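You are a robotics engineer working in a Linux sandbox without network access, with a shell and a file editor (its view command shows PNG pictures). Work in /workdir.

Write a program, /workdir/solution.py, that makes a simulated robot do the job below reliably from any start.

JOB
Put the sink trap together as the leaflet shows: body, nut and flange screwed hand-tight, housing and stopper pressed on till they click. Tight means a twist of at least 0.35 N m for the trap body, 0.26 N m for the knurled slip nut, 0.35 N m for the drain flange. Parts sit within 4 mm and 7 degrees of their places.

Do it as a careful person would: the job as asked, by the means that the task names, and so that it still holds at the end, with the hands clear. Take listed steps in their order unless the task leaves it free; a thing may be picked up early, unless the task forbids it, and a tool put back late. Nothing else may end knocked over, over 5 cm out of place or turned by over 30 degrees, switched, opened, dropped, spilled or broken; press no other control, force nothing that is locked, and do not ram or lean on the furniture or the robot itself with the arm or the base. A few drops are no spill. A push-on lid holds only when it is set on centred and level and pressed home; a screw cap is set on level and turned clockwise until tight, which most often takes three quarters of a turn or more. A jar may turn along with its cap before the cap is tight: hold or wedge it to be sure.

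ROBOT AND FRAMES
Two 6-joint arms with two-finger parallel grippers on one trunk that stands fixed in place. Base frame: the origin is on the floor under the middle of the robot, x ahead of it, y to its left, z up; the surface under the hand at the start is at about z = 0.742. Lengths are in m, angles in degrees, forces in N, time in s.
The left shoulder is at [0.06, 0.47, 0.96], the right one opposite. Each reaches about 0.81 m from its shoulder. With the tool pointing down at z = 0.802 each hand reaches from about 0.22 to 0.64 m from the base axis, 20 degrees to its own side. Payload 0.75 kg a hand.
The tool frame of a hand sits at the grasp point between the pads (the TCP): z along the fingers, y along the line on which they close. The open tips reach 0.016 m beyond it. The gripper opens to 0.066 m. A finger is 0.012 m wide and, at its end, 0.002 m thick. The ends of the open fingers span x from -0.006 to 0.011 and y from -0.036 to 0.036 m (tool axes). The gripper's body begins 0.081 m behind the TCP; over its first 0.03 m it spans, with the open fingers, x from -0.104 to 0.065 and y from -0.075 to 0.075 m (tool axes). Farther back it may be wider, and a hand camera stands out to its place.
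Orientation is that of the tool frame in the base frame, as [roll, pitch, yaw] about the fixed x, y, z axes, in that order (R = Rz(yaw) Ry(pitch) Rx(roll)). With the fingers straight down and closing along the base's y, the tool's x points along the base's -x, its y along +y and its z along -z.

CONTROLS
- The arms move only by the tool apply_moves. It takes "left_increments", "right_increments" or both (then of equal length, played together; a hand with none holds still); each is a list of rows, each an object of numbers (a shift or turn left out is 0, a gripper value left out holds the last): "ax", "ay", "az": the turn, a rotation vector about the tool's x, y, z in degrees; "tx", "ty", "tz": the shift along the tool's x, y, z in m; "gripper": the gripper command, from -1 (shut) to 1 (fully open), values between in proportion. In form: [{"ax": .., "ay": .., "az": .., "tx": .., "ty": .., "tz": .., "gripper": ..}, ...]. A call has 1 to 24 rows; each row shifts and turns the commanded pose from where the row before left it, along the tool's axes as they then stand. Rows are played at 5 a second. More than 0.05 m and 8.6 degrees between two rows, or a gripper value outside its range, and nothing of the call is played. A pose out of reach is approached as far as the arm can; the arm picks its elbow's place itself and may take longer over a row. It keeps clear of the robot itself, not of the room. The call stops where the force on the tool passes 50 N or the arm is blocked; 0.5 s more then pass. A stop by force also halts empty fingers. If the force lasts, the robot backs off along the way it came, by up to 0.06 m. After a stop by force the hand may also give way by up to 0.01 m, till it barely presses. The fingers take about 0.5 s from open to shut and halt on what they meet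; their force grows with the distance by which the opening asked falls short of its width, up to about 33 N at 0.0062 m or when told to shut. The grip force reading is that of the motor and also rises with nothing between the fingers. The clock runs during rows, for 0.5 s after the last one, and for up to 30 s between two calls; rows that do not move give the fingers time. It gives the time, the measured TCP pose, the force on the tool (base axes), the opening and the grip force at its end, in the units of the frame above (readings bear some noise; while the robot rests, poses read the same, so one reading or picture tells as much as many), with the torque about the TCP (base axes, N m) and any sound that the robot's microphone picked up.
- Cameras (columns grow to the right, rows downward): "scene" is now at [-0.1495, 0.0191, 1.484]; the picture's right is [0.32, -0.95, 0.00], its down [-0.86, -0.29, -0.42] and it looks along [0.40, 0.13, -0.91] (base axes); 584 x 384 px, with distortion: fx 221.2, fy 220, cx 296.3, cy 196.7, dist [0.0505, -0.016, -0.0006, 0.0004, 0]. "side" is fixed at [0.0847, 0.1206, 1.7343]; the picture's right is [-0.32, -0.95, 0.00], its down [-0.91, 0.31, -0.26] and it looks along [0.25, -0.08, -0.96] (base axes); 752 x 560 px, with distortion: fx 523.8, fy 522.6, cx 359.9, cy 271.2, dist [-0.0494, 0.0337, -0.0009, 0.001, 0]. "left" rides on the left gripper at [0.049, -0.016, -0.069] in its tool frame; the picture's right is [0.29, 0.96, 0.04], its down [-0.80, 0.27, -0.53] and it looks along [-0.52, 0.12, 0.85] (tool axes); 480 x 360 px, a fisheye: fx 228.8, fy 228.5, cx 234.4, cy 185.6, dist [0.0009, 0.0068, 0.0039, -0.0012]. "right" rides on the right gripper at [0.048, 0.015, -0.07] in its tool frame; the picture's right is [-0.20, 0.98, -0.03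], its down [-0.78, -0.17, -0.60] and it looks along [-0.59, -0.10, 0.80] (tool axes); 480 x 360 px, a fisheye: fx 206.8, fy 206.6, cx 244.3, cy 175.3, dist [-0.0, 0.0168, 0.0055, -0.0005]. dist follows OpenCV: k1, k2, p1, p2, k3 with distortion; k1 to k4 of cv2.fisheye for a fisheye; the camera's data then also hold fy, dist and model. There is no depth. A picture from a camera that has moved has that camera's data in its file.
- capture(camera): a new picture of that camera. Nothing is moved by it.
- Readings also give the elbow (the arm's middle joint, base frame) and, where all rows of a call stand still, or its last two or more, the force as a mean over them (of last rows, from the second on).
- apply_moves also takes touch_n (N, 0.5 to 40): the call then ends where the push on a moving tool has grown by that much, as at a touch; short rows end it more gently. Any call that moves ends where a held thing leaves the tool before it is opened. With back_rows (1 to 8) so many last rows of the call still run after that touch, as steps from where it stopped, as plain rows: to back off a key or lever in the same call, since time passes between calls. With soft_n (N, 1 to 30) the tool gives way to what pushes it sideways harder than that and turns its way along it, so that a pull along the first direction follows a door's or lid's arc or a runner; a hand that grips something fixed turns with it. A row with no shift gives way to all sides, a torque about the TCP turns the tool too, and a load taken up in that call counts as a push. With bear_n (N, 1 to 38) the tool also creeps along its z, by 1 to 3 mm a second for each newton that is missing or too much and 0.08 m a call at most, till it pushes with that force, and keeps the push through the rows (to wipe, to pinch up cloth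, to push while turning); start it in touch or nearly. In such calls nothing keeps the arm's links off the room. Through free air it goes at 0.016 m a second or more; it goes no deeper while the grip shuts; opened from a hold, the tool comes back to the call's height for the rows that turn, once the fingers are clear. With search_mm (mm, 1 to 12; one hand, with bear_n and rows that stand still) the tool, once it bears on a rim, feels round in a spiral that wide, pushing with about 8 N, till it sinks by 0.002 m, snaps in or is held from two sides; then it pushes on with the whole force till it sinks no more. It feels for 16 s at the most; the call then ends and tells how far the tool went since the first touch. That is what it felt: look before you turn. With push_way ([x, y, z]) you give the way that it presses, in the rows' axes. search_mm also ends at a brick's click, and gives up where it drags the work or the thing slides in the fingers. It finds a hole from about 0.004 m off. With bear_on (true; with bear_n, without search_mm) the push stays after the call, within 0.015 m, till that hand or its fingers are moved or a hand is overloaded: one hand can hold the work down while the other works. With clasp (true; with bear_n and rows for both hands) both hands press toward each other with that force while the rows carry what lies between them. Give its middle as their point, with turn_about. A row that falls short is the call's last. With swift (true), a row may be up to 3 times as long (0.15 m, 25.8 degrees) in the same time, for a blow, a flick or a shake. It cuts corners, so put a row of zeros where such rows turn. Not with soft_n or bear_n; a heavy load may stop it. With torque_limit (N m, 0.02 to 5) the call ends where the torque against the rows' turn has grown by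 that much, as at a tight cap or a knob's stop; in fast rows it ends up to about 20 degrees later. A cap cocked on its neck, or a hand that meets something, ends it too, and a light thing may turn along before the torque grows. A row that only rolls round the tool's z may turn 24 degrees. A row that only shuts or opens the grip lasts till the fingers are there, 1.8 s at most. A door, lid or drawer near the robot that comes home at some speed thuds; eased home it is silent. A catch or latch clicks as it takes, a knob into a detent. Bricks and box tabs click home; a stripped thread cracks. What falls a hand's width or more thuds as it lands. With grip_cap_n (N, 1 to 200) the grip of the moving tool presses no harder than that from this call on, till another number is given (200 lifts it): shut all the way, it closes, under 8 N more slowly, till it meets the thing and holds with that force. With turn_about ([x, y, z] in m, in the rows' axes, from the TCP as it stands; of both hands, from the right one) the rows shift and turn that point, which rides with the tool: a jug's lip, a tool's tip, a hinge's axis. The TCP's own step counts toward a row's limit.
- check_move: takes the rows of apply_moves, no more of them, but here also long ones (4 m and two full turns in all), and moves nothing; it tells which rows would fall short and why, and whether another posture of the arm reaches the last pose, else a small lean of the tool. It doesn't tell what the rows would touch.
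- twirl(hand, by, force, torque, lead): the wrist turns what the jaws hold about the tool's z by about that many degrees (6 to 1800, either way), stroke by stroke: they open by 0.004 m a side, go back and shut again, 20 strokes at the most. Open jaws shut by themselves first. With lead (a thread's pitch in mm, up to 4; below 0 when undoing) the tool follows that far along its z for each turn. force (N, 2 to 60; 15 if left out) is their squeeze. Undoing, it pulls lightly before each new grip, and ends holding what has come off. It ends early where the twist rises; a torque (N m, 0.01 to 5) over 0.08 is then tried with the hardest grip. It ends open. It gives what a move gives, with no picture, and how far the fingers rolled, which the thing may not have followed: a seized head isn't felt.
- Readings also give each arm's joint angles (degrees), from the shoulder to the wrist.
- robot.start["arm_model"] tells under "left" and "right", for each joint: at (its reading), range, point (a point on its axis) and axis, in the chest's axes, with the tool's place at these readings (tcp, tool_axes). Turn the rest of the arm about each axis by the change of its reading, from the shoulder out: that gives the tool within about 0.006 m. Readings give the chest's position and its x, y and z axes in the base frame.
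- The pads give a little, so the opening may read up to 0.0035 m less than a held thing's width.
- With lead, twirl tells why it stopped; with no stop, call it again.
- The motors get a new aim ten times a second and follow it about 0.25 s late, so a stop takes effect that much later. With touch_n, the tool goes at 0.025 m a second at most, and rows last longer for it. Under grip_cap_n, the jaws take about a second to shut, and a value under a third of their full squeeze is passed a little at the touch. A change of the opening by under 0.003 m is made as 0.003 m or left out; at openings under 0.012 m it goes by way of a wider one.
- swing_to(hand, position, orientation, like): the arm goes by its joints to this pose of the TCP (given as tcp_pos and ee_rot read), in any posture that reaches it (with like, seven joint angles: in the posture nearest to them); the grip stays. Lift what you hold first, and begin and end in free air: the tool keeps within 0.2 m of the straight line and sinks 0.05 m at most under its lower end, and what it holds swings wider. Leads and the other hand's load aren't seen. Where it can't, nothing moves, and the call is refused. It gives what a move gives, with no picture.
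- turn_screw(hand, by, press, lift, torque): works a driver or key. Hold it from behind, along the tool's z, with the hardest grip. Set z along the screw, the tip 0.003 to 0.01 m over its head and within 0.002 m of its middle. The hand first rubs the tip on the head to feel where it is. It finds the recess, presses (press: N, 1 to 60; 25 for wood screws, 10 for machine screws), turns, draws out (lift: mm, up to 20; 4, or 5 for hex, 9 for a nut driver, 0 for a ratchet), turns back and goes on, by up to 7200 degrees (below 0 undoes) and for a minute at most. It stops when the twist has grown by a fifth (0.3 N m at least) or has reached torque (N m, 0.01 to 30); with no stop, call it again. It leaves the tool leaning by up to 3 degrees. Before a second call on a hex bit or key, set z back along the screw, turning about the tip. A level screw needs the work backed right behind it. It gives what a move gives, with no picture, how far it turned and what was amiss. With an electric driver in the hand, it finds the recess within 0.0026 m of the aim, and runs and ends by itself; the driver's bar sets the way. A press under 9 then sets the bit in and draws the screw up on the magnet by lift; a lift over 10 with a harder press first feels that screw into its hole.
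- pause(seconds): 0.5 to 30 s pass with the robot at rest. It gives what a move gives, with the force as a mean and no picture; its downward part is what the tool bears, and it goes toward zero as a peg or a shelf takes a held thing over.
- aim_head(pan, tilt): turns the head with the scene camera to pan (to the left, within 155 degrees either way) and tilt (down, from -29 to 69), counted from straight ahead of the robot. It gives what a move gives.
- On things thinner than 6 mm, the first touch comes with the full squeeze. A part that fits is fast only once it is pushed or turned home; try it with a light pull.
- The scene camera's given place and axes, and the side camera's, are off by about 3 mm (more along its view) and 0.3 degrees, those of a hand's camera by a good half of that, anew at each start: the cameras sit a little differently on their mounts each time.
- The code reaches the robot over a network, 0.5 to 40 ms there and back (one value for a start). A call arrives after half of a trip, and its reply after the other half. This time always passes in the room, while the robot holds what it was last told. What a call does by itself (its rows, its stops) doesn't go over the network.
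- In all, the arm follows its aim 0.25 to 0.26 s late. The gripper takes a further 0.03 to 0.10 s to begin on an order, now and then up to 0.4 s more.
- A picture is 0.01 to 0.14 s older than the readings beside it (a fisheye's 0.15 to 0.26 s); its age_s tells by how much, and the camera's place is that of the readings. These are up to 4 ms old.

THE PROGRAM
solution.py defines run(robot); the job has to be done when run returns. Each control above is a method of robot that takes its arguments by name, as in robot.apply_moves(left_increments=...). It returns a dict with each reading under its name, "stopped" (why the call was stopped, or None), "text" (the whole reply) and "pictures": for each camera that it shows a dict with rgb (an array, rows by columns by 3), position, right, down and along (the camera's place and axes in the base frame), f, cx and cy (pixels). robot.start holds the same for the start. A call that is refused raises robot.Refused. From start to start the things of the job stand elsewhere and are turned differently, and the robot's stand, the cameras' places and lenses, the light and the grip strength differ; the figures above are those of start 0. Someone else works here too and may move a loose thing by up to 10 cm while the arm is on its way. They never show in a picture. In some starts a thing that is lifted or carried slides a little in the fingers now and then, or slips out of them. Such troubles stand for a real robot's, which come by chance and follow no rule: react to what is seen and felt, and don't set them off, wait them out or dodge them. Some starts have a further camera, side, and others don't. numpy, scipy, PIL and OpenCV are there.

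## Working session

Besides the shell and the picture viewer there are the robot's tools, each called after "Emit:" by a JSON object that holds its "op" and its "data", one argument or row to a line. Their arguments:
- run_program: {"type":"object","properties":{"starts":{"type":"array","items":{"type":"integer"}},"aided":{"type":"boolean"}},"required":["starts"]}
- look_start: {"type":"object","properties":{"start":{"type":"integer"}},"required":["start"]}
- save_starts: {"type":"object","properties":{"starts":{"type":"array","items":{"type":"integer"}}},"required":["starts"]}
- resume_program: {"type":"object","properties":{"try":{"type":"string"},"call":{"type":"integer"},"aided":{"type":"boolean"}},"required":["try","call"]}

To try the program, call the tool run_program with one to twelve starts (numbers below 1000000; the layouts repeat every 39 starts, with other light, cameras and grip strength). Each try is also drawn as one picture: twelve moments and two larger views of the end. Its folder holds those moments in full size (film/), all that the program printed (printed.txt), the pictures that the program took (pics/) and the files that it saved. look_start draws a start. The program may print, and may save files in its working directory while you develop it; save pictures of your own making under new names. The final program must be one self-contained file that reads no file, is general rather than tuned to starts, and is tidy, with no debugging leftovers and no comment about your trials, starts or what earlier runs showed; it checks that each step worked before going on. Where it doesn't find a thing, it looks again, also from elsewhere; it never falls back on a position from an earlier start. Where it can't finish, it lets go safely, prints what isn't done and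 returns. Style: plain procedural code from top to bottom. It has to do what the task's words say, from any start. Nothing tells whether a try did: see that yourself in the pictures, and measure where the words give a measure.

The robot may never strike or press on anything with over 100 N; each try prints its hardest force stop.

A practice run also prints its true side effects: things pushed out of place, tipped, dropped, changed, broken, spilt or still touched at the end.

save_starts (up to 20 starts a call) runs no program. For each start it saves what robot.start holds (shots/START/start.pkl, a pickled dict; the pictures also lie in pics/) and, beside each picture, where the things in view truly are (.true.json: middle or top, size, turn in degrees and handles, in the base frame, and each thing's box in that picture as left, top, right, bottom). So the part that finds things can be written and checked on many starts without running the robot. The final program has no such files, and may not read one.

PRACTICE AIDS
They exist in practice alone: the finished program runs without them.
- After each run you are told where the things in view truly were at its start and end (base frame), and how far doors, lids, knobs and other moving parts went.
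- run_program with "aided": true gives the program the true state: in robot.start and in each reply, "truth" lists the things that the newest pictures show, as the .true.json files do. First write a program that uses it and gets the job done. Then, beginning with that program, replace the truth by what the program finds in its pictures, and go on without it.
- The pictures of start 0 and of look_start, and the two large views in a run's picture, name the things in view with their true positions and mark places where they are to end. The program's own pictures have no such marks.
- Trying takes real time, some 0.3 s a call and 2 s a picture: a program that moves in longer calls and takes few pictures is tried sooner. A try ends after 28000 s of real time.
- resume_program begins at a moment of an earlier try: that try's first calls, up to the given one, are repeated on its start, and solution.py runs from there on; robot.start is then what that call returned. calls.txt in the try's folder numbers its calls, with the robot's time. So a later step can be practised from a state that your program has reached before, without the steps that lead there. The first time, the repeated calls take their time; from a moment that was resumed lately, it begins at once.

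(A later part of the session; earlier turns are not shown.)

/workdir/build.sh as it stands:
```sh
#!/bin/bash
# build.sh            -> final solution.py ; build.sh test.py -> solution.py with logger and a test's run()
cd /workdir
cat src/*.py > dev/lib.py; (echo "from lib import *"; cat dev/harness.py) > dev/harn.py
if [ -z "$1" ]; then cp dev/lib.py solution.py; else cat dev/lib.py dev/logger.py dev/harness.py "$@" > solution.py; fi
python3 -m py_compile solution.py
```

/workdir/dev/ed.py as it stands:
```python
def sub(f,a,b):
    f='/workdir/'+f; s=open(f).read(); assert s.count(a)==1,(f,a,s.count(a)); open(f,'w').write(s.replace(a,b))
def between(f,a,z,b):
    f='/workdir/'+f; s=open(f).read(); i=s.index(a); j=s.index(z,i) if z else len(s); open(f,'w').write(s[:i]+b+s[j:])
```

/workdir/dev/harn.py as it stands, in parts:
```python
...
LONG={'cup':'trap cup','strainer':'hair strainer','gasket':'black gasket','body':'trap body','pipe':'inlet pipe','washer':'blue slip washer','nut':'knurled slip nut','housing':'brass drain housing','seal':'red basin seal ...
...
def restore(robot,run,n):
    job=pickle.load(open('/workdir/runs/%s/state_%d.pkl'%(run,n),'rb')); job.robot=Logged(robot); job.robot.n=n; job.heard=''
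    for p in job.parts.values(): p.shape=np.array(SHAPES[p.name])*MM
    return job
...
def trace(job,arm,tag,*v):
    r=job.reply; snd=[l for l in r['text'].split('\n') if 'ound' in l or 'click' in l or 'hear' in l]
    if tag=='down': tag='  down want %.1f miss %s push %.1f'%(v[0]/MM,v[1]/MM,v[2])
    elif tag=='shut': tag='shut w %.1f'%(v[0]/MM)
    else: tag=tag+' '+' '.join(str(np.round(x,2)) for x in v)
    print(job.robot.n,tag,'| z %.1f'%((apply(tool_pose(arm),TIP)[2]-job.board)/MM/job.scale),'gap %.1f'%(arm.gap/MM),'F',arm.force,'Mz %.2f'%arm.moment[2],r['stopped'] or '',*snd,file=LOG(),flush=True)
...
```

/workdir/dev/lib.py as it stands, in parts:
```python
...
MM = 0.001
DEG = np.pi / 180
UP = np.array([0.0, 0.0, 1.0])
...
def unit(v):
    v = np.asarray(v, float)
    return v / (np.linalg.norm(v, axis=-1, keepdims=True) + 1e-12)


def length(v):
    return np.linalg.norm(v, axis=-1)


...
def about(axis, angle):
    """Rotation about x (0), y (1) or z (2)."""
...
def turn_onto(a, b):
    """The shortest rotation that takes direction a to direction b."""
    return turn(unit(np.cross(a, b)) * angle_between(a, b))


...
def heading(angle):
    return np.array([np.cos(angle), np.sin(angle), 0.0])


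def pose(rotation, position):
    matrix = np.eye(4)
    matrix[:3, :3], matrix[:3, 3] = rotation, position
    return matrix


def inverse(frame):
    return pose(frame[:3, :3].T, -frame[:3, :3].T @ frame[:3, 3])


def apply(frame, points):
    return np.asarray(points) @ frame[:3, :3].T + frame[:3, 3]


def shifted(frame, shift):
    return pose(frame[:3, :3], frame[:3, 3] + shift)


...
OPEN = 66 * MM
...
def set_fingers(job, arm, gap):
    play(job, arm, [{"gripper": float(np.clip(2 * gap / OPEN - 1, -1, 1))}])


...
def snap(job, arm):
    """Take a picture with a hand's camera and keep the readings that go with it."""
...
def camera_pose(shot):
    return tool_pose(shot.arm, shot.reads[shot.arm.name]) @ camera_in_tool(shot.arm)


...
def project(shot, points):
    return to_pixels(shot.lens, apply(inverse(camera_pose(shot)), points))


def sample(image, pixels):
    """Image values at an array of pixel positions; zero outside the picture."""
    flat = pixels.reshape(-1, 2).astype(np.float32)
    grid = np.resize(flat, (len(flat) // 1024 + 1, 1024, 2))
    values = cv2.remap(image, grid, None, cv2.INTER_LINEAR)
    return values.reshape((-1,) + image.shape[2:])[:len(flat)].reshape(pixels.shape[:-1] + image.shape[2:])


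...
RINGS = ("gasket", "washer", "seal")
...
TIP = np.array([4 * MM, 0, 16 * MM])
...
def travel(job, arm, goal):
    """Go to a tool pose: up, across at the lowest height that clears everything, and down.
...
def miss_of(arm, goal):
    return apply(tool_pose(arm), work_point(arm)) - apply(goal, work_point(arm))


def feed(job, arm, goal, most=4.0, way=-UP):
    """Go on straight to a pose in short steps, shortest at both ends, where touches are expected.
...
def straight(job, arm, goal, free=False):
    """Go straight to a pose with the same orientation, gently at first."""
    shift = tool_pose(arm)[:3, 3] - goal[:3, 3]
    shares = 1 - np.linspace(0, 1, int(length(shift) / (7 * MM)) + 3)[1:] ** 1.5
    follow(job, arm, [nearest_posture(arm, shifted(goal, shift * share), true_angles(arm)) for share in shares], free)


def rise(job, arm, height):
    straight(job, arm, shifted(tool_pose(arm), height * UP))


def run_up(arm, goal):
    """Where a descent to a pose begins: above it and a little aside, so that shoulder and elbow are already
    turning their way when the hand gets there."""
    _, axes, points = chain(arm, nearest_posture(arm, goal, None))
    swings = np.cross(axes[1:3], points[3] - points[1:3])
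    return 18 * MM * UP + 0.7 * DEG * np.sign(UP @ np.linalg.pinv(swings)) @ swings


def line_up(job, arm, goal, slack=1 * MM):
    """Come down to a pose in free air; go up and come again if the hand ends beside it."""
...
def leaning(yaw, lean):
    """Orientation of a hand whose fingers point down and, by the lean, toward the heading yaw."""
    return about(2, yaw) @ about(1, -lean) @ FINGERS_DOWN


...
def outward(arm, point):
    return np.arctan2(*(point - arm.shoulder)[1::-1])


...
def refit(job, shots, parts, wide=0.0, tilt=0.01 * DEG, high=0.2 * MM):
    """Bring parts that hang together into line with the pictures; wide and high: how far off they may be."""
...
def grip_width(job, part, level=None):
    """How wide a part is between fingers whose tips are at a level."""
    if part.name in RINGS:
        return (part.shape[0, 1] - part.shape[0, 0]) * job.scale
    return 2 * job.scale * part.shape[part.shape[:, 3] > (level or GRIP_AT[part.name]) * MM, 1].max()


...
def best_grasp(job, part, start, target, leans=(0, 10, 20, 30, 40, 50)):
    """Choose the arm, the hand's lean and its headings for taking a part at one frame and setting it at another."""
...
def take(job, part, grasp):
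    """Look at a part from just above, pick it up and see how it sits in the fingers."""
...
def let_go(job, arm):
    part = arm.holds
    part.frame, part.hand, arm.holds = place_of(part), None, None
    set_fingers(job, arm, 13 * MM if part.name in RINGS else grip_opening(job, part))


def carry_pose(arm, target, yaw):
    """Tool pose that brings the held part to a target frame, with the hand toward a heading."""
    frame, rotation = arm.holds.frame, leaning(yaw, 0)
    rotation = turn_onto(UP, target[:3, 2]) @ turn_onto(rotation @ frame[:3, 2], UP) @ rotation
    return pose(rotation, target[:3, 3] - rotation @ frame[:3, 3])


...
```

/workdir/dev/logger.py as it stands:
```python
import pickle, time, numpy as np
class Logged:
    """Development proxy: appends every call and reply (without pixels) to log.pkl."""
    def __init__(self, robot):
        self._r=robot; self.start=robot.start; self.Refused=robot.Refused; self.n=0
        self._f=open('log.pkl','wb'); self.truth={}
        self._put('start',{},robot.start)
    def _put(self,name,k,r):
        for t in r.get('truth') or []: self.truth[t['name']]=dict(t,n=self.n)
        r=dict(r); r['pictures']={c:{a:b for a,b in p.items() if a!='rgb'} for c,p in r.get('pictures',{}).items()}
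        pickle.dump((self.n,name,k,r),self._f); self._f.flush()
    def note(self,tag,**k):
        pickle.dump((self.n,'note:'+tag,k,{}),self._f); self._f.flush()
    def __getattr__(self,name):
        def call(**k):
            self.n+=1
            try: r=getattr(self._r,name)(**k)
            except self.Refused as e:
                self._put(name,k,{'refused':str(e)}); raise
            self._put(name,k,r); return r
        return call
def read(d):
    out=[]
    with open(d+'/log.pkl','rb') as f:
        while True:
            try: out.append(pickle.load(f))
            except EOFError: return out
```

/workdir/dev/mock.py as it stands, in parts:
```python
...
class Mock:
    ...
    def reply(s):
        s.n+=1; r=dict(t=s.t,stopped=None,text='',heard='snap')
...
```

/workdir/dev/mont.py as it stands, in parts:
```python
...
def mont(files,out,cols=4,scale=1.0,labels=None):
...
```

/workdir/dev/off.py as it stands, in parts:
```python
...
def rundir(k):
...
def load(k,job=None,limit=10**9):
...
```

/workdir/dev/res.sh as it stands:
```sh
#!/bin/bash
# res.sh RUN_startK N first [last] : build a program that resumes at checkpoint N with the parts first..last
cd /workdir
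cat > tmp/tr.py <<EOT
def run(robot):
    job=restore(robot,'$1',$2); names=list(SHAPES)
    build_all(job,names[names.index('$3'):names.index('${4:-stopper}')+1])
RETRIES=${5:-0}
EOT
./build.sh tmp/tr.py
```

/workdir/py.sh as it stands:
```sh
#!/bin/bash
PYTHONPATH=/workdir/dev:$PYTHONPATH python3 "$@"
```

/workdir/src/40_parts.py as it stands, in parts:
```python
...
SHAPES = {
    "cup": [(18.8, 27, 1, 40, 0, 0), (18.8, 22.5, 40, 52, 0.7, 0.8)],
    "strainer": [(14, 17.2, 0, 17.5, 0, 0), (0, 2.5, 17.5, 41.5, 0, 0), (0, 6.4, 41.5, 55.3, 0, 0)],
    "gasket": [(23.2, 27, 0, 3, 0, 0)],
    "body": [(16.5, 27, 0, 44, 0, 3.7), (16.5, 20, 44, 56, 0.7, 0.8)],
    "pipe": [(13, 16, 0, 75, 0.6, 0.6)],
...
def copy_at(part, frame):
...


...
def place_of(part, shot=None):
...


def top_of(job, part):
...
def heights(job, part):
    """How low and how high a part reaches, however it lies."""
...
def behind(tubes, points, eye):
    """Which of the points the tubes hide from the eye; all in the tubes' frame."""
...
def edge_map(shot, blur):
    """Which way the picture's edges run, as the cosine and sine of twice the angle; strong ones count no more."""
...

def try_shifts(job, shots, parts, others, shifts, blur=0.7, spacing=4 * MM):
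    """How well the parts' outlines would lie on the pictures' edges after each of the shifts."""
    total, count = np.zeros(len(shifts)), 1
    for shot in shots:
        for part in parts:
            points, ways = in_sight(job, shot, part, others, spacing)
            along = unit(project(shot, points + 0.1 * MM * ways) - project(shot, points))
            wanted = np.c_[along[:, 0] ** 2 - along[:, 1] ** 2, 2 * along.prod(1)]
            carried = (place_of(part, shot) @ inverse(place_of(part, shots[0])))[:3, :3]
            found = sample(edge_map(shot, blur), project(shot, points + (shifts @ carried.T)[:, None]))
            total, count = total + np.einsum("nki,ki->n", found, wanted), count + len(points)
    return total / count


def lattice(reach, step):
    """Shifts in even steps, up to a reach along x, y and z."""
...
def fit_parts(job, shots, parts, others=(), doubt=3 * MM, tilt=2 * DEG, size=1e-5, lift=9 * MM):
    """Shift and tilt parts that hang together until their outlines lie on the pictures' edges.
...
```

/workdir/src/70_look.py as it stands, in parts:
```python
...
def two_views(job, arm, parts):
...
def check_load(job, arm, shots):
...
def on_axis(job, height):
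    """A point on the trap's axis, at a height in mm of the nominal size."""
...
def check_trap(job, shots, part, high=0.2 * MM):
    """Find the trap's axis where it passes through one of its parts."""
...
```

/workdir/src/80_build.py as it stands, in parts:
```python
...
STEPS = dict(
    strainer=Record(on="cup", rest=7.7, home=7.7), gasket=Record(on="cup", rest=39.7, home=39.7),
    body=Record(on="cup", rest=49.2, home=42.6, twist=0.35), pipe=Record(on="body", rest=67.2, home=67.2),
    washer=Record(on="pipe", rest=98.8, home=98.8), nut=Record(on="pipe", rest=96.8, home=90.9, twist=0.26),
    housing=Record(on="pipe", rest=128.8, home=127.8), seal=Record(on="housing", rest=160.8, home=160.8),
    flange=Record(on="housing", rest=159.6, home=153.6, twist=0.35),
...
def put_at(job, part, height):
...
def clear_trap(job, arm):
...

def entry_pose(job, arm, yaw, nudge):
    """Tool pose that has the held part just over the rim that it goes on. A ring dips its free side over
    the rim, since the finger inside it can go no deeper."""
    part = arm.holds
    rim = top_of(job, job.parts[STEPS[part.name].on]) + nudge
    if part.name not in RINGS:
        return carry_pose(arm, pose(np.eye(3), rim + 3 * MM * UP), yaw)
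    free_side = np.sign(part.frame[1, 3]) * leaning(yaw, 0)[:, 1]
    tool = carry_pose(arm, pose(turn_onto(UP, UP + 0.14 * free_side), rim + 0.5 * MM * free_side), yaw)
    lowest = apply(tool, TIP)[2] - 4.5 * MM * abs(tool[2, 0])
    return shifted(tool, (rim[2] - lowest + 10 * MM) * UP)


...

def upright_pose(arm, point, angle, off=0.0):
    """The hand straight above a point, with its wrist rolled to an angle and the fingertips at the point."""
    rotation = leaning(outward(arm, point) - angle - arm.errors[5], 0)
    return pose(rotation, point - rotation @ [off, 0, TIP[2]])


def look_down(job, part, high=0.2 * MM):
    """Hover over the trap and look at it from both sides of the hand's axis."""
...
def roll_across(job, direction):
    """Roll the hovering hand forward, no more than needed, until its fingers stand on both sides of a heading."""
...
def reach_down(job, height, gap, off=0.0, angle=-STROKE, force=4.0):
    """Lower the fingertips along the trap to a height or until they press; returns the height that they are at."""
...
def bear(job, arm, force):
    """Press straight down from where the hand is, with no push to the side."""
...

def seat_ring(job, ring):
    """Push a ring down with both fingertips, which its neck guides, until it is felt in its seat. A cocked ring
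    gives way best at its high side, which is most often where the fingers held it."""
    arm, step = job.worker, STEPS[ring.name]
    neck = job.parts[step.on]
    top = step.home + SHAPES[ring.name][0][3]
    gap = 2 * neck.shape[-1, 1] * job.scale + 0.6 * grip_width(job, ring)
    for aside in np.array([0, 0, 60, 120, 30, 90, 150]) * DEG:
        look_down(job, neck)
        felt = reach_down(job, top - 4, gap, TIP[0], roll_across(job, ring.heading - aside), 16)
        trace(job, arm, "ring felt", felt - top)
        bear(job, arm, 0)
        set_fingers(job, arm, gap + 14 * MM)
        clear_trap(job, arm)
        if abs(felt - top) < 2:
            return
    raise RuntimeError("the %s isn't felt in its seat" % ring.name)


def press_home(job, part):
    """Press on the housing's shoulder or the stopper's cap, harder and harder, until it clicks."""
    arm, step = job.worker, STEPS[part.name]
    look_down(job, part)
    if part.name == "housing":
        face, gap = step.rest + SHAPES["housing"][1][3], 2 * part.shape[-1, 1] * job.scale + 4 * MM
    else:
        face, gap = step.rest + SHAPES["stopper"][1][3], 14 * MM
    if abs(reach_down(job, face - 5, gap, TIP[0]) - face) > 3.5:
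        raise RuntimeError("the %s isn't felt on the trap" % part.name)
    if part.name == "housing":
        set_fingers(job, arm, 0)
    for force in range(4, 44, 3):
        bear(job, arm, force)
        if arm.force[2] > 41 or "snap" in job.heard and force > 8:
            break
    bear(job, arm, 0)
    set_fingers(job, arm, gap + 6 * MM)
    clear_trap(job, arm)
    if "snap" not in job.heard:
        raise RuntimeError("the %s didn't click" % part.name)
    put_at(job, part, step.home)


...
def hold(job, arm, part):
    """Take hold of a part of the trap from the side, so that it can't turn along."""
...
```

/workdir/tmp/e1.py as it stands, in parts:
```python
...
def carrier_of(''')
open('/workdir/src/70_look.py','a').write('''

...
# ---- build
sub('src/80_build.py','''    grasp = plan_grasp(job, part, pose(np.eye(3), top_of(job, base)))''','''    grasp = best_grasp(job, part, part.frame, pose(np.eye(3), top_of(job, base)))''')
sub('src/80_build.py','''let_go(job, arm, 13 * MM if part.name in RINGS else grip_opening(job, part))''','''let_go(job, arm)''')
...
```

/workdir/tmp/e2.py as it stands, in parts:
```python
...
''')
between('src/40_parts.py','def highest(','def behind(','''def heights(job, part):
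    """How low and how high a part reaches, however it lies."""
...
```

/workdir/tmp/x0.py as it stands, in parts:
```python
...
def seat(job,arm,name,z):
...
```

Emit:
{"op": "resume_program", "data": {
  "try": "035_start3",
  "call": 179,
  "aided": true
}}

```text
start 3: the program crashed; ended at 251 s after 46 calls; force stops 0; side effects: none; picture: runs/037_start3/film.png
truly, at the start (base frame, m): trap cup middle [0.469, 0.057, 0.768], turned 173.0 degrees; hair strainer middle [0.421, -0.045, 0.77], turned -40.0 degrees; black gasket middle [0.376, 0.32, 0.753], turned -92.0 degrees; inlet pipe middle [0.556, 0.24, 0.779], turned 4.0 degrees; blue slip washer middle [0.373, 0.232, 0.754], turned 101.0 degrees; red basin seal middle [0.38, 0.151, 0.754], turned -94.0 degrees; trap body middle [0.533, -0.061, 0.77], turned -4.0 degrees; knurled slip nut middle [0.577, 0.015, 0.752], turned 119.0 degrees; brass drain housing middle [0.316, 0.072, 0.762], turned 29.0 degrees; drain flange middle [0.285, -0.064, 0.747], turned 36.0 degrees; pop-up stopper middle [0.445, -0.314, 0.75], turned 37.0 degrees; plumbing board middle [0.443, 0.036, 0.744], turned -90.0 degrees
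truly, at the end (base frame, m): trap cup middle [0.4, 0.066, 0.768], turned -172.0 degrees; hair strainer middle [0.401, 0.066, 0.777], turned -24.0 degrees; black gasket middle [0.378, 0.325, 0.753], turned -90.0 degrees; inlet pipe middle [0.556, 0.239, 0.779], turned 4.0 degrees; blue slip washer middle [0.375, 0.233, 0.754], turned 98.0 degrees; red basin seal middle [0.38, 0.151, 0.754], turned -94.0 degrees; trap body middle [0.533, -0.061, 0.77], turned -4.0 degrees; knurled slip nut middle [0.577, 0.015, 0.752], turned 119.0 degrees; brass drain housing middle [0.316, 0.072, 0.762], turned 29.0 degrees; drain flange middle [0.285, -0.064, 0.747], turned 36.0 degrees; pop-up stopper middle [0.445, -0.314, 0.75], turned 37.0 degrees; plumbing board middle [0.443, 0.036, 0.744], turned -90.0 degrees; coral towel middle [0.633, -0.498, 0.759], its own corners [[0.593, -0.385, 0.743], [0.554, -0.493, 0.744], [0.535, -0.612, 0.745], [0.624, -0.404, 0.78]], 29% lying open; sink trap leaflet middle [0.771, 0.011, 0.87], turned -90.0 degrees
gasket 197 1.5 w 51.3 gap 38.2 gf 0.0 {'centre': [0.378, 0.325, 0.753], 'size': [0.051, 0.051, 0.003], 'yaw': -90.0, 'tilt': 0, 'foot_top_z': [0.751, 0.754], 'n': 197} None
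gasket 199 3 w 51.3 gap 11.2 gf 0.0 {'centre': [0.378, 0.325, 0.753], 'size': [0.051, 0.051, 0.003], 'yaw': -90.0, 'tilt': 0, 'foot_top_z': [0.751, 0.754], 'n': 199} None
gasket 201 6 w 51.3 gap 0.0 gf 4.6 {'centre': [0.378, 0.325, 0.753], 'size': [0.051, 0.051, 0.003], 'yaw': -90.0, 'tilt': 0, 'foot_top_z': [0.751, 0.754], 'n': 201} None
gasket 203 12 w 51.3 gap 0.0 gf 4.9 {'centre': [0.378, 0.325, 0.753], 'size': [0.051, 0.051, 0.003], 'yaw': -90.0, 'tilt': 0, 'foot_top_z': [0.751, 0.754], 'n': 203} None
gasket 205 200 w 51.3 gap 0.0 gf 4.5 {'centre': [0.378, 0.325, 0.753], 'size': [0.051, 0.051, 0.003], 'yaw': -90.0, 'tilt': 0, 'foot_top_z': [0.751, 0.754], 'n': 205} None
Traceback (most recent call last):
  File "solution.py", line 1896, in run
    if i==0: rise(job,arm,12*MM)
             ~~~~^^^^^^^^^^^^^^^
  File "solution.py", line 1077, in rise
    straight(job, arm, shifted(tool_pose(arm), height * UP))
    ~~~~~~~~^^^^^^^^^^^^^^^^^^^^^^^^^^^^^^^^^^^^^^^^^^^^^^^^
  File "solution.py", line 1073, in straight
    follow(job, arm, [nearest_posture(arm, shifted(goal, shift * share), true_angles(arm)) for share in shares], free)
    ~~~~~~^^^^^^^^^^^^^^^^^^^^^^^^^^^^^^^^^^^^^^^^^^^^^^^^^^^^^^^^^^^^^^^^^^^^^^^^^^^^^^^^^^^^^^^^^^^^^^^^^^^^^^^^^^^^
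  File "solution.py", line 254, in follow
    drive(job, arm, aims, rest=1)
    ~~~~~^^^^^^^^^^^^^^^^^^^^^^^^
  File "solution.py", line 236, in drive
    play(job, arm, rows + [{"tz": 0.0}] * rest)
    ~~~~^^^^^^^^^^^^^^^^^^^^^^^^^^^^^^^^^^^^^^^
  File "solution.py", line 230, in play
    raise RuntimeError("the %s arm was stopped: %s" % (arm.name, reply["stopped"] or "out of reach"))
RuntimeError: the left arm was stopped: stopped in row 4 (left hand): the held thing left the tool; the commanded pose is now the measured one
```

```bash
cd /workdir && cat > tmp/t2.py <<'EOF'
def run(robot):
    job=restore(robot,'035_start3',179); arm=job.arms[0]
    for name in RINGS:
      try:
        part=job.parts[name]; w=2*part.shape[0,1]*job.scale
        def gp():
            R=leaning(outward(arm,part.frame[:3,3]),0); return pose(R,part.frame[:3,3]-R@TIP)
        set_fingers(job,arm,OPEN); goal=gp(); travel(job,arm,shifted(goal,10*MM*UP+run_up(arm,goal)))
        refit(job,[snap(job,arm)],[part],wide=8*MM); goal=gp()
        line_up(job,arm,shifted(goal,10*MM*UP),2*MM); feed(job,arm,goal)
        for i,sq in enumerate((-5,1.5,5,60)):
            set_fingers(job,arm,w-sq*MM)
            if i==1: rise(job,arm,12*MM)
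            snap(job,arm); t=job.robot.truth[LONG[name]]
            print(name,job.robot.n,sq,'w %.1f gap %.1f gf %.1f'%(w/MM,arm.gap/MM,job.reply['left_gripper_force']),{k:v for k,v in t.items() if k not in('name','n','foot_top_z')},job.reply['stopped'])
      except RuntimeError as e: print(e)
      set_fingers(job,arm,OPEN); snap(job,arm); rise(job,arm,20*MM)
EOF
./build.sh tmp/t2.py
```

```text
(no output)
```

Emit:
{"op": "resume_program", "data": {
  "try": "035_start3",
  "call": 179,
  "aided": true
}}

```text
start 3: the program ran to its end; ended at 270 s after 80 calls; force stops 0; side effects: none; picture: runs/038_start3/film.png
truly, at the start (base frame, m): trap cup middle [0.469, 0.057, 0.768], turned 173.0 degrees; hair strainer middle [0.421, -0.045, 0.77], turned -40.0 degrees; black gasket middle [0.376, 0.32, 0.753], turned -92.0 degrees; inlet pipe middle [0.556, 0.24, 0.779], turned 4.0 degrees; blue slip washer middle [0.373, 0.232, 0.754], turned 101.0 degrees; red basin seal middle [0.38, 0.151, 0.754], turned -94.0 degrees; trap body middle [0.533, -0.061, 0.77], turned -4.0 degrees; knurled slip nut middle [0.577, 0.015, 0.752], turned 119.0 degrees; brass drain housing middle [0.316, 0.072, 0.762], turned 29.0 degrees; drain flange middle [0.285, -0.064, 0.747], turned 36.0 degrees; pop-up stopper middle [0.445, -0.314, 0.75], turned 37.0 degrees; plumbing board middle [0.443, 0.036, 0.744], turned -90.0 degrees
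truly, at the end (base frame, m): trap cup middle [0.4, 0.066, 0.768], turned -172.0 degrees; hair strainer middle [0.401, 0.066, 0.777], turned -24.0 degrees; black gasket middle [0.375, 0.321, 0.753], turned -82.0 degrees; inlet pipe middle [0.556, 0.24, 0.779], turned 4.0 degrees; blue slip washer middle [0.372, 0.232, 0.754], turned 100.0 degrees; red basin seal middle [0.381, 0.152, 0.754], turned -90.0 degrees; trap body middle [0.533, -0.061, 0.77], turned -4.0 degrees; knurled slip nut middle [0.577, 0.015, 0.752], turned 119.0 degrees; brass drain housing middle [0.316, 0.072, 0.762], turned 29.0 degrees; drain flange middle [0.285, -0.064, 0.747], turned 36.0 degrees; pop-up stopper middle [0.445, -0.314, 0.75], turned 37.0 degrees; plumbing board middle [0.443, 0.036, 0.744], turned -90.0 degrees; coral towel middle [0.633, -0.498, 0.759], its own corners [[0.593, -0.385, 0.743], [0.554, -0.493, 0.744], [0.535, -0.612, 0.745], [0.624, -0.404, 0.78]], 29% lying open; sink trap leaflet middle [0.771, 0.011, 0.87], turned -90.0 degrees
gasket 196 -5 w 51.3 gap 56.9 gf 1.0 {'centre': [0.376, 0.32, 0.753], 'size': [0.051, 0.051, 0.003], 'yaw': -92.0, 'tilt': 0} None
gasket 199 1.5 w 51.3 gap 50.0 gf 0.1 {'centre': [0.375, 0.321, 0.753], 'size': [0.051, 0.051, 0.003], 'yaw': -82.0, 'tilt': 0} None
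gasket 201 5 w 51.3 gap 46.1 gf 0.2 {'centre': [0.375, 0.321, 0.753], 'size': [0.051, 0.051, 0.003], 'yaw': -82.0, 'tilt': 0} None
gasket 203 60 w 51.3 gap 0.0 gf 22.5 {'centre': [0.375, 0.321, 0.753], 'size': [0.051, 0.051, 0.003], 'yaw': -82.0, 'tilt': 0} None
washer 223 -5 w 37.0 gap 41.8 gf 0.0 {'centre': [0.373, 0.232, 0.754], 'size': [0.037, 0.037, 0.006], 'yaw': 101.0, 'tilt': 0} None
washer 226 1.5 w 37.0 gap 34.9 gf 0.1 {'centre': [0.372, 0.232, 0.754], 'size': [0.037, 0.037, 0.006], 'yaw': 100.0, 'tilt': 0} None
washer 228 5 w 37.0 gap 32.0 gf 0.2 {'centre': [0.372, 0.232, 0.754], 'size': [0.037, 0.037, 0.006], 'yaw': 100.0, 'tilt': 0} None
washer 230 60 w 37.0 gap 0.0 gf 26.1 {'centre': [0.372, 0.232, 0.754], 'size': [0.037, 0.037, 0.006], 'yaw': 100.0, 'tilt': 0} None
seal 249 -5 w 51.3 gap 55.8 gf 0.0 {'centre': [0.38, 0.151, 0.754], 'size': [0.051, 0.051, 0.007], 'yaw': -94.0, 'tilt': 0} None
seal 252 1.5 w 51.3 gap 50.0 gf 0.7 {'centre': [0.381, 0.152, 0.766], 'size': [0.051, 0.051, 0.007], 'yaw': -94.0, 'tilt': 0} None
seal 254 5 w 51.3 gap 45.0 gf 0.1 {'centre': [0.381, 0.152, 0.754], 'size': [0.051, 0.051, 0.007], 'yaw': -90.0, 'tilt': 0} None
seal 256 60 w 51.3 gap 0.0 gf 24.5 {'centre': [0.381, 0.152, 0.754], 'size': [0.051, 0.051, 0.007], 'yaw': -90.0, 'tilt': 0} None
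```

```bash
cd /workdir && cat > tmp/x.py <<'EOF'
from off import *
job=pickle.load(open('/workdir/runs/035_start3/state_179.pkl','rb')); job.truth={}
job,shots=load('38_3',job)
mont([s.rgb[40:320,60:420,::-1] for s in shots if s.n in(196,199,223,226,249,252,254,201)],'/workdir/tmp/m.png',4,1,[str(s.n) for s in shots if s.n in(196,199,223,226,249,252,254,201)])
for n,nm,kw,r in read(rundir('38_3')):
    if n in (197,198,224,225,250,251,253): print(n,r['left_finger_gap'],r['left_gripper_force'],r['stopped'],r.get('heard'),[(t['name'],t['centre'],t['size'],t.get('tilt')) for t in r['truth'] if t['name']==LONG['gasket' if n<200 else 'washer' if n<230 else 'seal']])
EOF
./py.sh tmp/x.py; grep -h "^19[34] \|^22[01] \|^24[67] " runs/038_start3/trace.txt | cut -c1-140
```

```text
197 0.05 0.6 None None [('black gasket', [0.377, 0.32, 0.753], [0.051, 0.051, 0.003], 0)]
198 0.05 0.1 None None [('black gasket', [0.375, 0.321, 0.753], [0.051, 0.051, 0.003], 0)]
224 0.036 0.3 None None [('blue slip washer', [0.373, 0.232, 0.754], [0.037, 0.037, 0.006], 0)]
225 0.0349 0.1 None None [('blue slip washer', [0.372, 0.232, 0.754], [0.037, 0.037, 0.006], 0)]
250 0.05 0.8 None None [('red basin seal', [0.381, 0.152, 0.754], [0.051, 0.051, 0.007], 0)]
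251 0.05 0.7 None None [('red basin seal', [0.381, 0.152, 0.766], [0.051, 0.051, 0.007], 0)]
253 0.045 0.1 None None [('red basin seal', [0.381, 0.152, 0.754], [0.051, 0.051, 0.007], 0)]
193   down want 2.0 miss [-0.99  0.58  1.90] push 0.5 | z 8.0 gap 65.5 F [-1.10  0.00  1.60] Mz 0.05 
194   down want 1.9 miss [-0.61  0.34  0.39] push 0.4 | z 6.4 gap 65.5 F [-0.30  0.50  4.20] Mz 0.00 
220   down want 2.0 miss [-0.66  0.83  1.73] push 0.0 | z 9.3 gap 65.9 F [-0.60 -1.20  1.00] Mz 0.01 
221   down want 1.7 miss [-0.54  0.64  0.34] push 0.2 | z 7.9 gap 65.9 F [-0.20 -0.20  1.30] Mz -0.01 
246   down want 2.0 miss [ 0.10  0.18  2.72] push 0.0 | z 10.8 gap 65.9 F [-0.80 -0.10  1.70] Mz 0.00 
247   down want 2.0 miss [ 0.32  0.19  0.64] push 0.0 | z 8.6 gap 65.9 F [-0.40  0.80  1.50] Mz -0.01 
```

View /workdir/tmp/m.png

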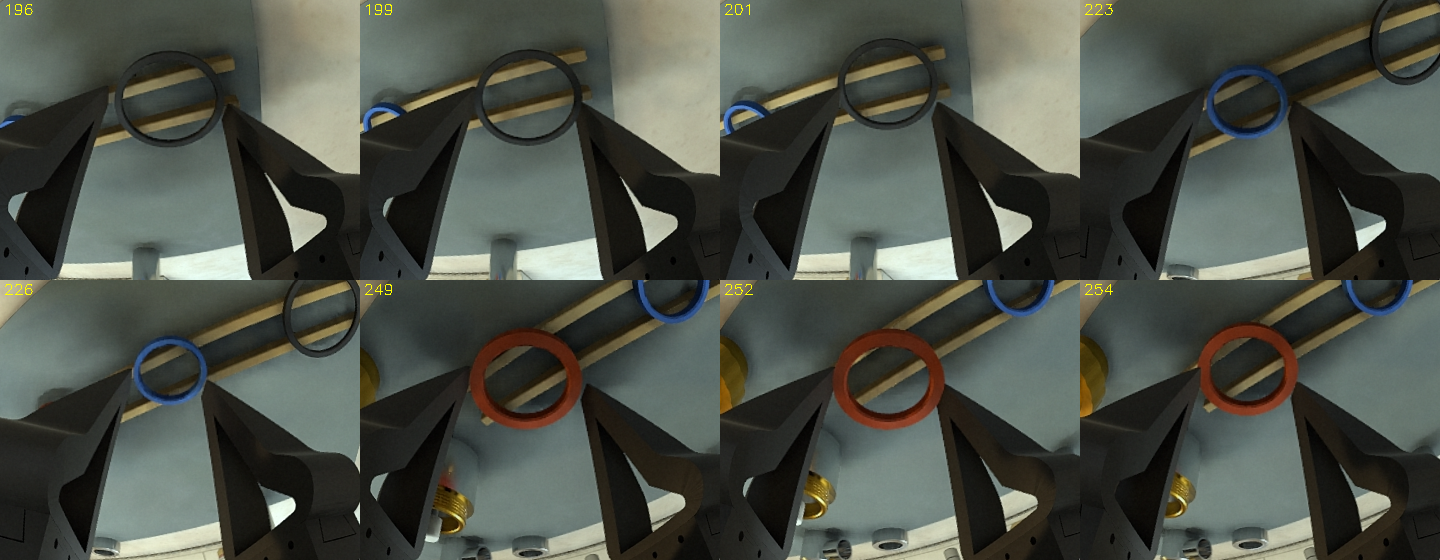

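```bash
cd /workdir && sed -i 's/enumerate((-5,1.5,5,60))/enumerate((-5,4,4,9,60))/; s/if i==1: rise/if i==2: rise/; s/            set_fingers(job,arm,w-sq\*MM)/            if i!=2: set_fingers(job,arm,w-sq*MM)/; s/R=leaning(outward(arm,part.frame\[:3,3\]),0); return pose(R,part.frame\[:3,3\]-R@TIP)/R=leaning(-90*DEG,0); return pose(R,part.frame[:3,3]-R@TIP-2*MM*UP)/' tmp/t2.py && ./build.sh tmp/t2.py
```

```text
(no output)
```

Emit:
{"op": "resume_program", "data": {
  "try": "035_start3",
  "call": 179,
  "aided": true
}}

```text
start 3: the program ran to its end; ended at 265 s after 83 calls; force stops 0; side effects: none; picture: runs/039_start3/film.png
truly, at the start (base frame, m): trap cup middle [0.469, 0.057, 0.768], turned 173.0 degrees; hair strainer middle [0.421, -0.045, 0.77], turned -40.0 degrees; black gasket middle [0.376, 0.32, 0.753], turned -92.0 degrees; inlet pipe middle [0.556, 0.24, 0.779], turned 4.0 degrees; blue slip washer middle [0.373, 0.232, 0.754], turned 101.0 degrees; red basin seal middle [0.38, 0.151, 0.754], turned -94.0 degrees; trap body middle [0.533, -0.061, 0.77], turned -4.0 degrees; knurled slip nut middle [0.577, 0.015, 0.752], turned 119.0 degrees; brass drain housing middle [0.316, 0.072, 0.762], turned 29.0 degrees; drain flange middle [0.285, -0.064, 0.747], turned 36.0 degrees; pop-up stopper middle [0.445, -0.314, 0.75], turned 37.0 degrees; plumbing board middle [0.443, 0.036, 0.744], turned -90.0 degrees
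truly, at the end (base frame, m): trap cup middle [0.4, 0.066, 0.768], turned -172.0 degrees; hair strainer middle [0.401, 0.066, 0.777], turned -24.0 degrees; black gasket middle [0.374, 0.32, 0.753], turned -93.0 degrees; inlet pipe middle [0.556, 0.24, 0.779], turned 4.0 degrees; blue slip washer middle [0.374, 0.233, 0.754], turned 105.0 degrees; red basin seal middle [0.381, 0.152, 0.754], turned -95.0 degrees; trap body middle [0.533, -0.061, 0.77], turned -4.0 degrees; knurled slip nut middle [0.577, 0.015, 0.752], turned 119.0 degrees; brass drain housing middle [0.315, 0.072, 0.762], turned 29.0 degrees; drain flange middle [0.285, -0.064, 0.747], turned 36.0 degrees; pop-up stopper middle [0.445, -0.314, 0.75], turned 37.0 degrees; plumbing board middle [0.443, 0.036, 0.744], turned -90.0 degrees; coral towel middle [0.633, -0.498, 0.759], its own corners [[0.593, -0.385, 0.743], [0.554, -0.493, 0.744], [0.535, -0.612, 0.745], [0.624, -0.404, 0.78]], 29% lying open; sink trap leaflet middle [0.771, 0.011, 0.87], turned -90.0 degrees
gasket 195 -5 w 51.3 gap 56.5 gf 0.0 {'centre': [0.376, 0.32, 0.753], 'size': [0.051, 0.051, 0.003], 'yaw': -92.0, 'tilt': 0} None
gasket 197 4 w 51.3 gap 47.2 gf 0.3 {'centre': [0.375, 0.319, 0.753], 'size': [0.051, 0.051, 0.003], 'yaw': -91.0, 'tilt': 0} None
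gasket 199 4 w 51.3 gap 46.8 gf 0.0 {'centre': [0.374, 0.32, 0.753], 'size': [0.051, 0.051, 0.003], 'yaw': -93.0, 'tilt': 0} None
gasket 201 9 w 51.3 gap 42.8 gf 0.1 {'centre': [0.374, 0.32, 0.753], 'size': [0.051, 0.051, 0.003], 'yaw': -93.0, 'tilt': 0} None
gasket 203 60 w 51.3 gap 0.0 gf 23.1 {'centre': [0.374, 0.32, 0.753], 'size': [0.051, 0.051, 0.003], 'yaw': -93.0, 'tilt': 0} None
washer 223 -5 w 37.0 gap 41.8 gf 0.0 {'centre': [0.373, 0.232, 0.754], 'size': [0.037, 0.037, 0.006], 'yaw': 101.0, 'tilt': 0} None
washer 225 4 w 37.0 gap 33.1 gf 1.0 {'centre': [0.374, 0.232, 0.754], 'size': [0.037, 0.037, 0.006], 'yaw': 102.0, 'tilt': 0} None
washer 227 4 w 37.0 gap 32.8 gf 0.0 {'centre': [0.374, 0.233, 0.754], 'size': [0.037, 0.037, 0.006], 'yaw': 105.0, 'tilt': 0} None
washer 229 9 w 37.0 gap 27.7 gf 0.1 {'centre': [0.374, 0.233, 0.754], 'size': [0.037, 0.037, 0.006], 'yaw': 105.0, 'tilt': 0} None
washer 231 60 w 37.0 gap 0.0 gf 25.4 {'centre': [0.374, 0.233, 0.754], 'size': [0.037, 0.037, 0.006], 'yaw': 105.0, 'tilt': 0} None
seal 251 -5 w 51.3 gap 55.8 gf 0.1 {'centre': [0.38, 0.151, 0.754], 'size': [0.051, 0.051, 0.007], 'yaw': -94.0, 'tilt': 0} None
seal 253 4 w 51.3 gap 47.2 gf 1.1 {'centre': [0.381, 0.151, 0.754], 'size': [0.051, 0.051, 0.007], 'yaw': -94.0, 'tilt': 0} None
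seal 255 4 w 51.3 gap 47.2 gf 0.7 {'centre': [0.38, 0.152, 0.765], 'size': [0.051, 0.051, 0.007], 'yaw': -94.0, 'tilt': 0} None
seal 257 9 w 51.3 gap 41.0 gf 3.4 {'centre': [0.381, 0.152, 0.762], 'size': [0.051, 0.051, 0.007], 'yaw': -94.0, 'tilt': 0} None
seal 259 60 w 51.3 gap 25.9 gf 31.1 {'centre': [0.381, 0.152, 0.76], 'size': [0.051, 0.051, 0.007], 'yaw': -95.0, 'tilt': 0} None
```

```bash
cd /workdir && cat > tmp/x.py <<'EOF'
from off import *
job=pickle.load(open('/workdir/runs/035_start3/state_179.pkl','rb')); job.truth={}
job,shots=load('39_3',job); S=[s for s in shots if s.n in(195,197,199,225,253,255,257,259)]
mont([s.rgb[40:320,60:420,::-1] for s in S],'/workdir/tmp/m.png',4,1,[str(s.n) for s in S])
EOF
./py.sh tmp/x.py
```

```text
(no output)
```

View /workdir/tmp/m.png

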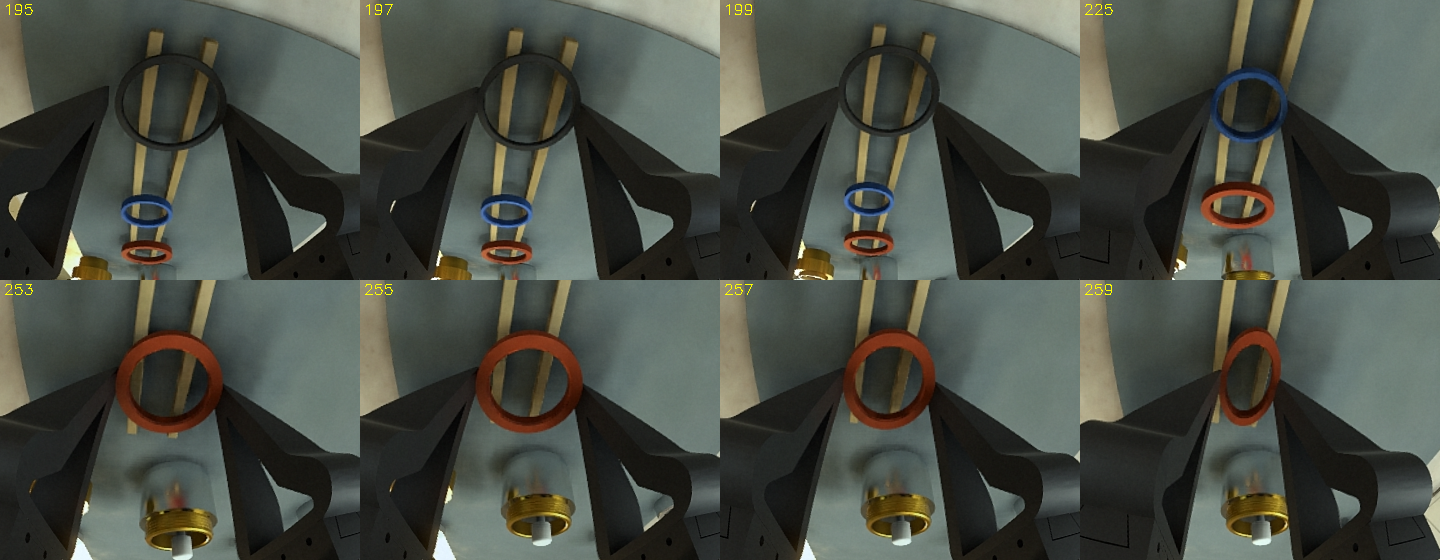

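```bash
cd /workdir && cat > tmp/e.py <<'EOF'
from ed import *
between('src/80_build.py','def entry_pose','def upright_pose','''def free_side(arm, yaw):
    """The way from the fingers to the middle of the ring that they hold."""
    return np.sign(arm.holds.frame[1, 3]) * leaning(yaw, 0)[:, 1]


def entry_pose(job, arm, yaw, nudge):
    """Tool pose that has the held part just over the rim that it goes on. A ring dips its free side over
    the rim, since the finger inside it can go no deeper."""
    part = arm.holds
    rim = top_of(job, job.parts[STEPS[part.name].on]) + nudge
    if part.name not in RINGS:
        return carry_pose(arm, pose(np.eye(3), rim + 3 * MM * UP), yaw)
    free = free_side(arm, yaw)
    ring = pose(turn_onto(UP, UP + 0.12 * free), rim + 1 * MM * free)
    tool = carry_pose(arm, ring, yaw)
    lowest = min(apply(tool, TIP)[2] - 4.5 * MM * abs(tool[2, 0]), apply(ring, -part.shape[0, 0] * free)[2])
    return shifted(tool, (rim[2] - lowest + 10 * MM) * UP)


def lower_part(job, arm, entry):
    """Lower the held part from its entry pose until it rests; tells whether it has gone in."""
    part, step = arm.holds, STEPS[arm.holds.name]
    depth = top_of(job, job.parts[step.on])[2] - on_axis(job, step.rest)[2] + 3 * MM
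    left = feed(job, arm, shifted(entry, -(depth + 2 * MM) * UP)) - 2 * MM
    trace(job, arm, "rests", left / MM)
    return left < (1.8 if part.name == "body" else 4) * MM


def hook_ring(job, arm, entry, yaw):
    """Hook a ring's free side over the rim and draw it against the neck, so that its held side clears the rim."""
    if feed(job, arm, shifted(entry, -9 * MM * UP), 1.5) > 3 * MM:
        return False
    straight(job, arm, shifted(entry, -9.5 * MM * UP - 4 * MM * free_side(arm, yaw)))
    trace(job, arm, "hooked", miss_of(arm, entry) / MM, free_side(arm, yaw))
    return True


def set_on(job, part):
    """Bring a part to the trap and lower it until it rests; try again a little aside if it lands on the rim."""
    base = job.parts[STEPS[part.name].on]
    grasp = best_grasp(job, part, part.frame, pose(np.eye(3), top_of(job, base)))
    arm, job.heard = grasp.arm, ""
    take(job, part, grasp)
    for x, y in ((0, 0), (0, 0), (1, 0), (-1, 0), (0, 1), (0, -1)):
        nudge = about(2, grasp.then) @ [x, y, 0] * 1.5 * MM
        shots = two_views(job, arm, [base])
        check_load(job, arm, shots)
        check_trap(job, shots, base)
        entry = entry_pose(job, arm, grasp.then, nudge)
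        travel(job, arm, shifted(entry, run_up(arm, entry)))
        for _ in range(3):
            line_up(job, arm, entry)
            check_load(job, arm, [snap(job, arm)])
            entry = entry_pose(job, arm, grasp.then, nudge)
            if length(miss_of(arm, entry)[:2]) < 1.4 * MM:
                break
        if hook_ring(job, arm, entry, grasp.then) if part.name in RINGS else lower_part(job, arm, entry):
            let_go(job, arm)
            put_at(job, part, STEPS[part.name].rest)
            part.heading, part.turned = grasp.then, 0.0
            job.built.append(part.name)
            return clear_trap(job, arm)
        straight(job, arm, shifted(entry, 22 * MM * UP))
    raise RuntimeError("the %s doesn't go on the %s" % (part.name, base.name))


''')
open('/workdir/src/70_look.py','a').write('''

def see_gasket(job, shots, seat):
    """How far the gasket's top lies above its seat, and how that grows toward x and y, in mm. The neck hides
    the far side of a seated gasket, so its outer edge is sought there at all heights."""
    gasket, lifts, found = job.parts["gasket"], np.arange(-3, 20, 0.4), 0
    out = np.array([heading(angle) for angle in np.arange(72) * 5 * DEG])
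    for shot in shots:
        cup = copy_at(job.parts["cup"], job.parts["cup"].frame)
        fit_parts(job, [shot], [cup], [job.parts["strainer"]], doubt=1.2 * MM, tilt=0.01 * DEG, lift=0.01 * MM)
        eye = apply(inverse(cup.frame), camera_pose(shot)[:3, 3])
        points = job.scale * (gasket.shape[0, 1] * out + (seat - 0.4 + lifts[:, None, None]) * MM * UP)
        hidden = behind(job.scale * cup.shape[-1:] * [1, 1.08, 1, 1, 1, 1], points.reshape(-1, 3), eye)
        seen = ~hidden.reshape(-1, len(out)) & (out[:, :2] @ unit(eye[:2]) < 0.2)
        edges = along_edges(shot, apply(cup.frame, points), np.cross(UP, out))
        found = found + (edges - 0.35) * seen
    planes = lattice((10, 8, 8), 0.5) + [8, 0, 0]
    rows = np.round((planes[:, :1] + planes[:, 1:] @ out[:, :2].T - lifts[0]) / 0.4).astype(int)
    inside = (rows.min(1) >= 0) & (rows.max(1) < len(lifts))
    return planes[inside][found[rows[inside], np.arange(len(out))].sum(1).argmax()]
''')
sub('src/40_parts.py','''def try_shifts(''','''def along_edges(shot, points, ways, shifts=0.0, blur=0.7):
    """How well a picture's edges run the given ways at the points, after each of the shifts."""
    along = unit(project(shot, points + 0.1 * MM * ways) - project(shot, points))
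    found = sample(edge_map(shot, blur), project(shot, points + shifts))
    return found[..., 0] * (along[..., 0] ** 2 - along[..., 1] ** 2) + found[..., 1] * 2 * along.prod(-1)


def try_shifts(''')
between('src/40_parts.py','''            along = unit(project(shot, points + 0.1 * MM * ways) - project(shot, points))
            wanted''','''    return total / count''','''            carried = (place_of(part, shot) @ inverse(place_of(part, shots[0])))[:3, :3]
            total += along_edges(shot, points, ways, (shifts @ carried.T)[:, None], blur).sum(1)
            count += len(points)
''')
between('src/80_build.py','def seat_ring','def press_home','''def centre_gasket(job, angle):
    """Close the fingers round the cup, which shoves a gasket that lies on the neck's rim back to the middle."""
    arm, cup = job.worker, job.parts["cup"]
    reach_down(job, STEPS["gasket"].home - 2, OPEN, TIP[0], angle)
    set_fingers(job, arm, grip_width(job, cup) - 2 * MM)
    set_fingers(job, arm, OPEN)
    clear_trap(job, arm)


def seat_ring(job, ring):
    """Push a ring down with both fingertips, which its neck guides, until it is felt in its seat. A cocked ring
    gives way best at its high side, which is most often where the fingers held it."""
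    arm, step, felt = job.worker, STEPS[ring.name], np.inf
    neck = job.parts[step.on]
    top = step.home + SHAPES[ring.name][0][3]
    gap = 2 * neck.shape[-1, 1] * job.scale + 0.6 * grip_width(job, ring)
    for count, aside in enumerate(np.array([0, 0, 60, 120, 30, 90, 150, 0, 60, 120]) * DEG):
        shots = look_down(job, neck)
        lift, *slope = see_gasket(job, shots, top) if ring.name == "gasket" else np.zeros(3)
        trace(job, arm, "ring seen", lift, length(slope), np.arctan2(*slope[::-1]) / DEG)
        if abs(felt - top) < 2 and lift < 3:
            return
        cocked = lift > 3 and length(slope) > 2
        angle = roll_across(job, np.arctan2(slope[0], -slope[1]) if cocked else ring.heading - aside)
        if cocked and count % 3 == 1:
            centre_gasket(job, angle)
            continue
        felt = reach_down(job, top - 4, gap, TIP[0], angle, 12)
        trace(job, arm, "ring felt", felt - top)
        bear(job, arm, 0)
        set_fingers(job, arm, gap + 14 * MM)
        clear_trap(job, arm)
    raise RuntimeError("the %s isn't felt in its seat" % ring.name)


''')
EOF
./py.sh tmp/e.py; dev/res.sh 035_start3 179 gasket; cat > tmp/r5.py <<'EOF'
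from off import *
for tag,name,job,shots,tz,tt in pickle.load(open('/workdir/tmp/rings.pkl','rb')):
    c=see_gasket(job,shots,42.7)
    print(' ',tag,'z %.1f tilt %.1f high %.0f'%(c[0],np.arcsin(length(c[1:])/27)/DEG,np.arctan2(c[2],c[1])/DEG),'| true %.1f'%tz,tt)
EOF
./py.sh tmp/r4.py 35_3 33_1 33_5 33_10 32_2 32_10 36_3 >/dev/null; ./py.sh tmp/r5.py
```

```text
  35_3 222 z 6.0 tilt 7.7 high 106 | true 5.9 13
  35_3 244 z 6.0 tilt 7.5 high 98 | true 5.9 13
  35_3 266 z 6.0 tilt 6.4 high 90 | true 5.9 13
  33_1 231 z 8.0 tilt 9.0 high 45 | true 7.9 9
  33_5 226 z 8.5 tilt 3.0 high 45 | true 7.6 8
  33_10 223 z 0.5 tilt 6.2 high -59 | true 0.1 0
  32_2 228 z 8.5 tilt 9.2 high 54 | true 8.5 9
  32_10 231 z 6.0 tilt 9.7 high 6 | true 5.9 12
  36_3 222 z 6.5 tilt 4.5 high 135 | true 6.9 16
```

Emit:
{"op": "resume_program", "data": {
  "try": "035_start3",
  "call": 179,
  "aided": true
}}

```text
start 3: the program ran to its end; ended at 1317 s after 997 calls; force stops 0; side effects: none; picture: runs/040_start3/film.png
truly, at the start (base frame, m): trap cup middle [0.469, 0.057, 0.768], turned 173.0 degrees; hair strainer middle [0.421, -0.045, 0.77], turned -40.0 degrees; black gasket middle [0.376, 0.32, 0.753], turned -92.0 degrees; inlet pipe middle [0.556, 0.24, 0.779], turned 4.0 degrees; blue slip washer middle [0.373, 0.232, 0.754], turned 101.0 degrees; red basin seal middle [0.38, 0.151, 0.754], turned -94.0 degrees; trap body middle [0.533, -0.061, 0.77], turned -4.0 degrees; knurled slip nut middle [0.577, 0.015, 0.752], turned 119.0 degrees; brass drain housing middle [0.316, 0.072, 0.762], turned 29.0 degrees; drain flange middle [0.285, -0.064, 0.747], turned 36.0 degrees; pop-up stopper middle [0.445, -0.314, 0.75], turned 37.0 degrees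; plumbing board middle [0.443, 0.036, 0.744], turned -90.0 degrees
truly, at the end (base frame, m): trap cup middle [0.411, 0.066, 0.768], turned 67.0 degrees; black gasket middle [0.41, 0.066, 0.782], turned 146.0 degrees; inlet pipe middle [0.41, 0.067, 0.842], turned -52.0 degrees; red basin seal middle [0.411, 0.067, 0.899], turned -93.0 degrees; trap body middle [0.408, 0.057, 0.81], turned 163.0 degrees; knurled slip nut middle [0.411, 0.066, 0.838], turned -1.0 degrees; brass drain housing middle [0.41, 0.067, 0.883], turned -30.0 degrees; drain flange middle [0.41, 0.067, 0.905], turned 51.0 degrees; pop-up stopper middle [0.445, -0.314, 0.75], turned 37.0 degrees; coral towel middle [0.633, -0.498, 0.759], its own corners [[0.593, -0.385, 0.743], [0.554, -0.493, 0.744], [0.535, -0.612, 0.745], [0.624, -0.404, 0.78]], 29% lying open
gasket done at 280 s checkpoint 253
body done at 583 s checkpoint 508
pipe done at 643 s checkpoint 567
washer done at 758 s checkpoint 671
nut done at 1076 s checkpoint 955
housing done at 1159 s checkpoint 1034
seal done at 1246 s checkpoint 1113
flange: it found no way there; nothing moved
   at call 1168
Not done: flange, stopper.
```

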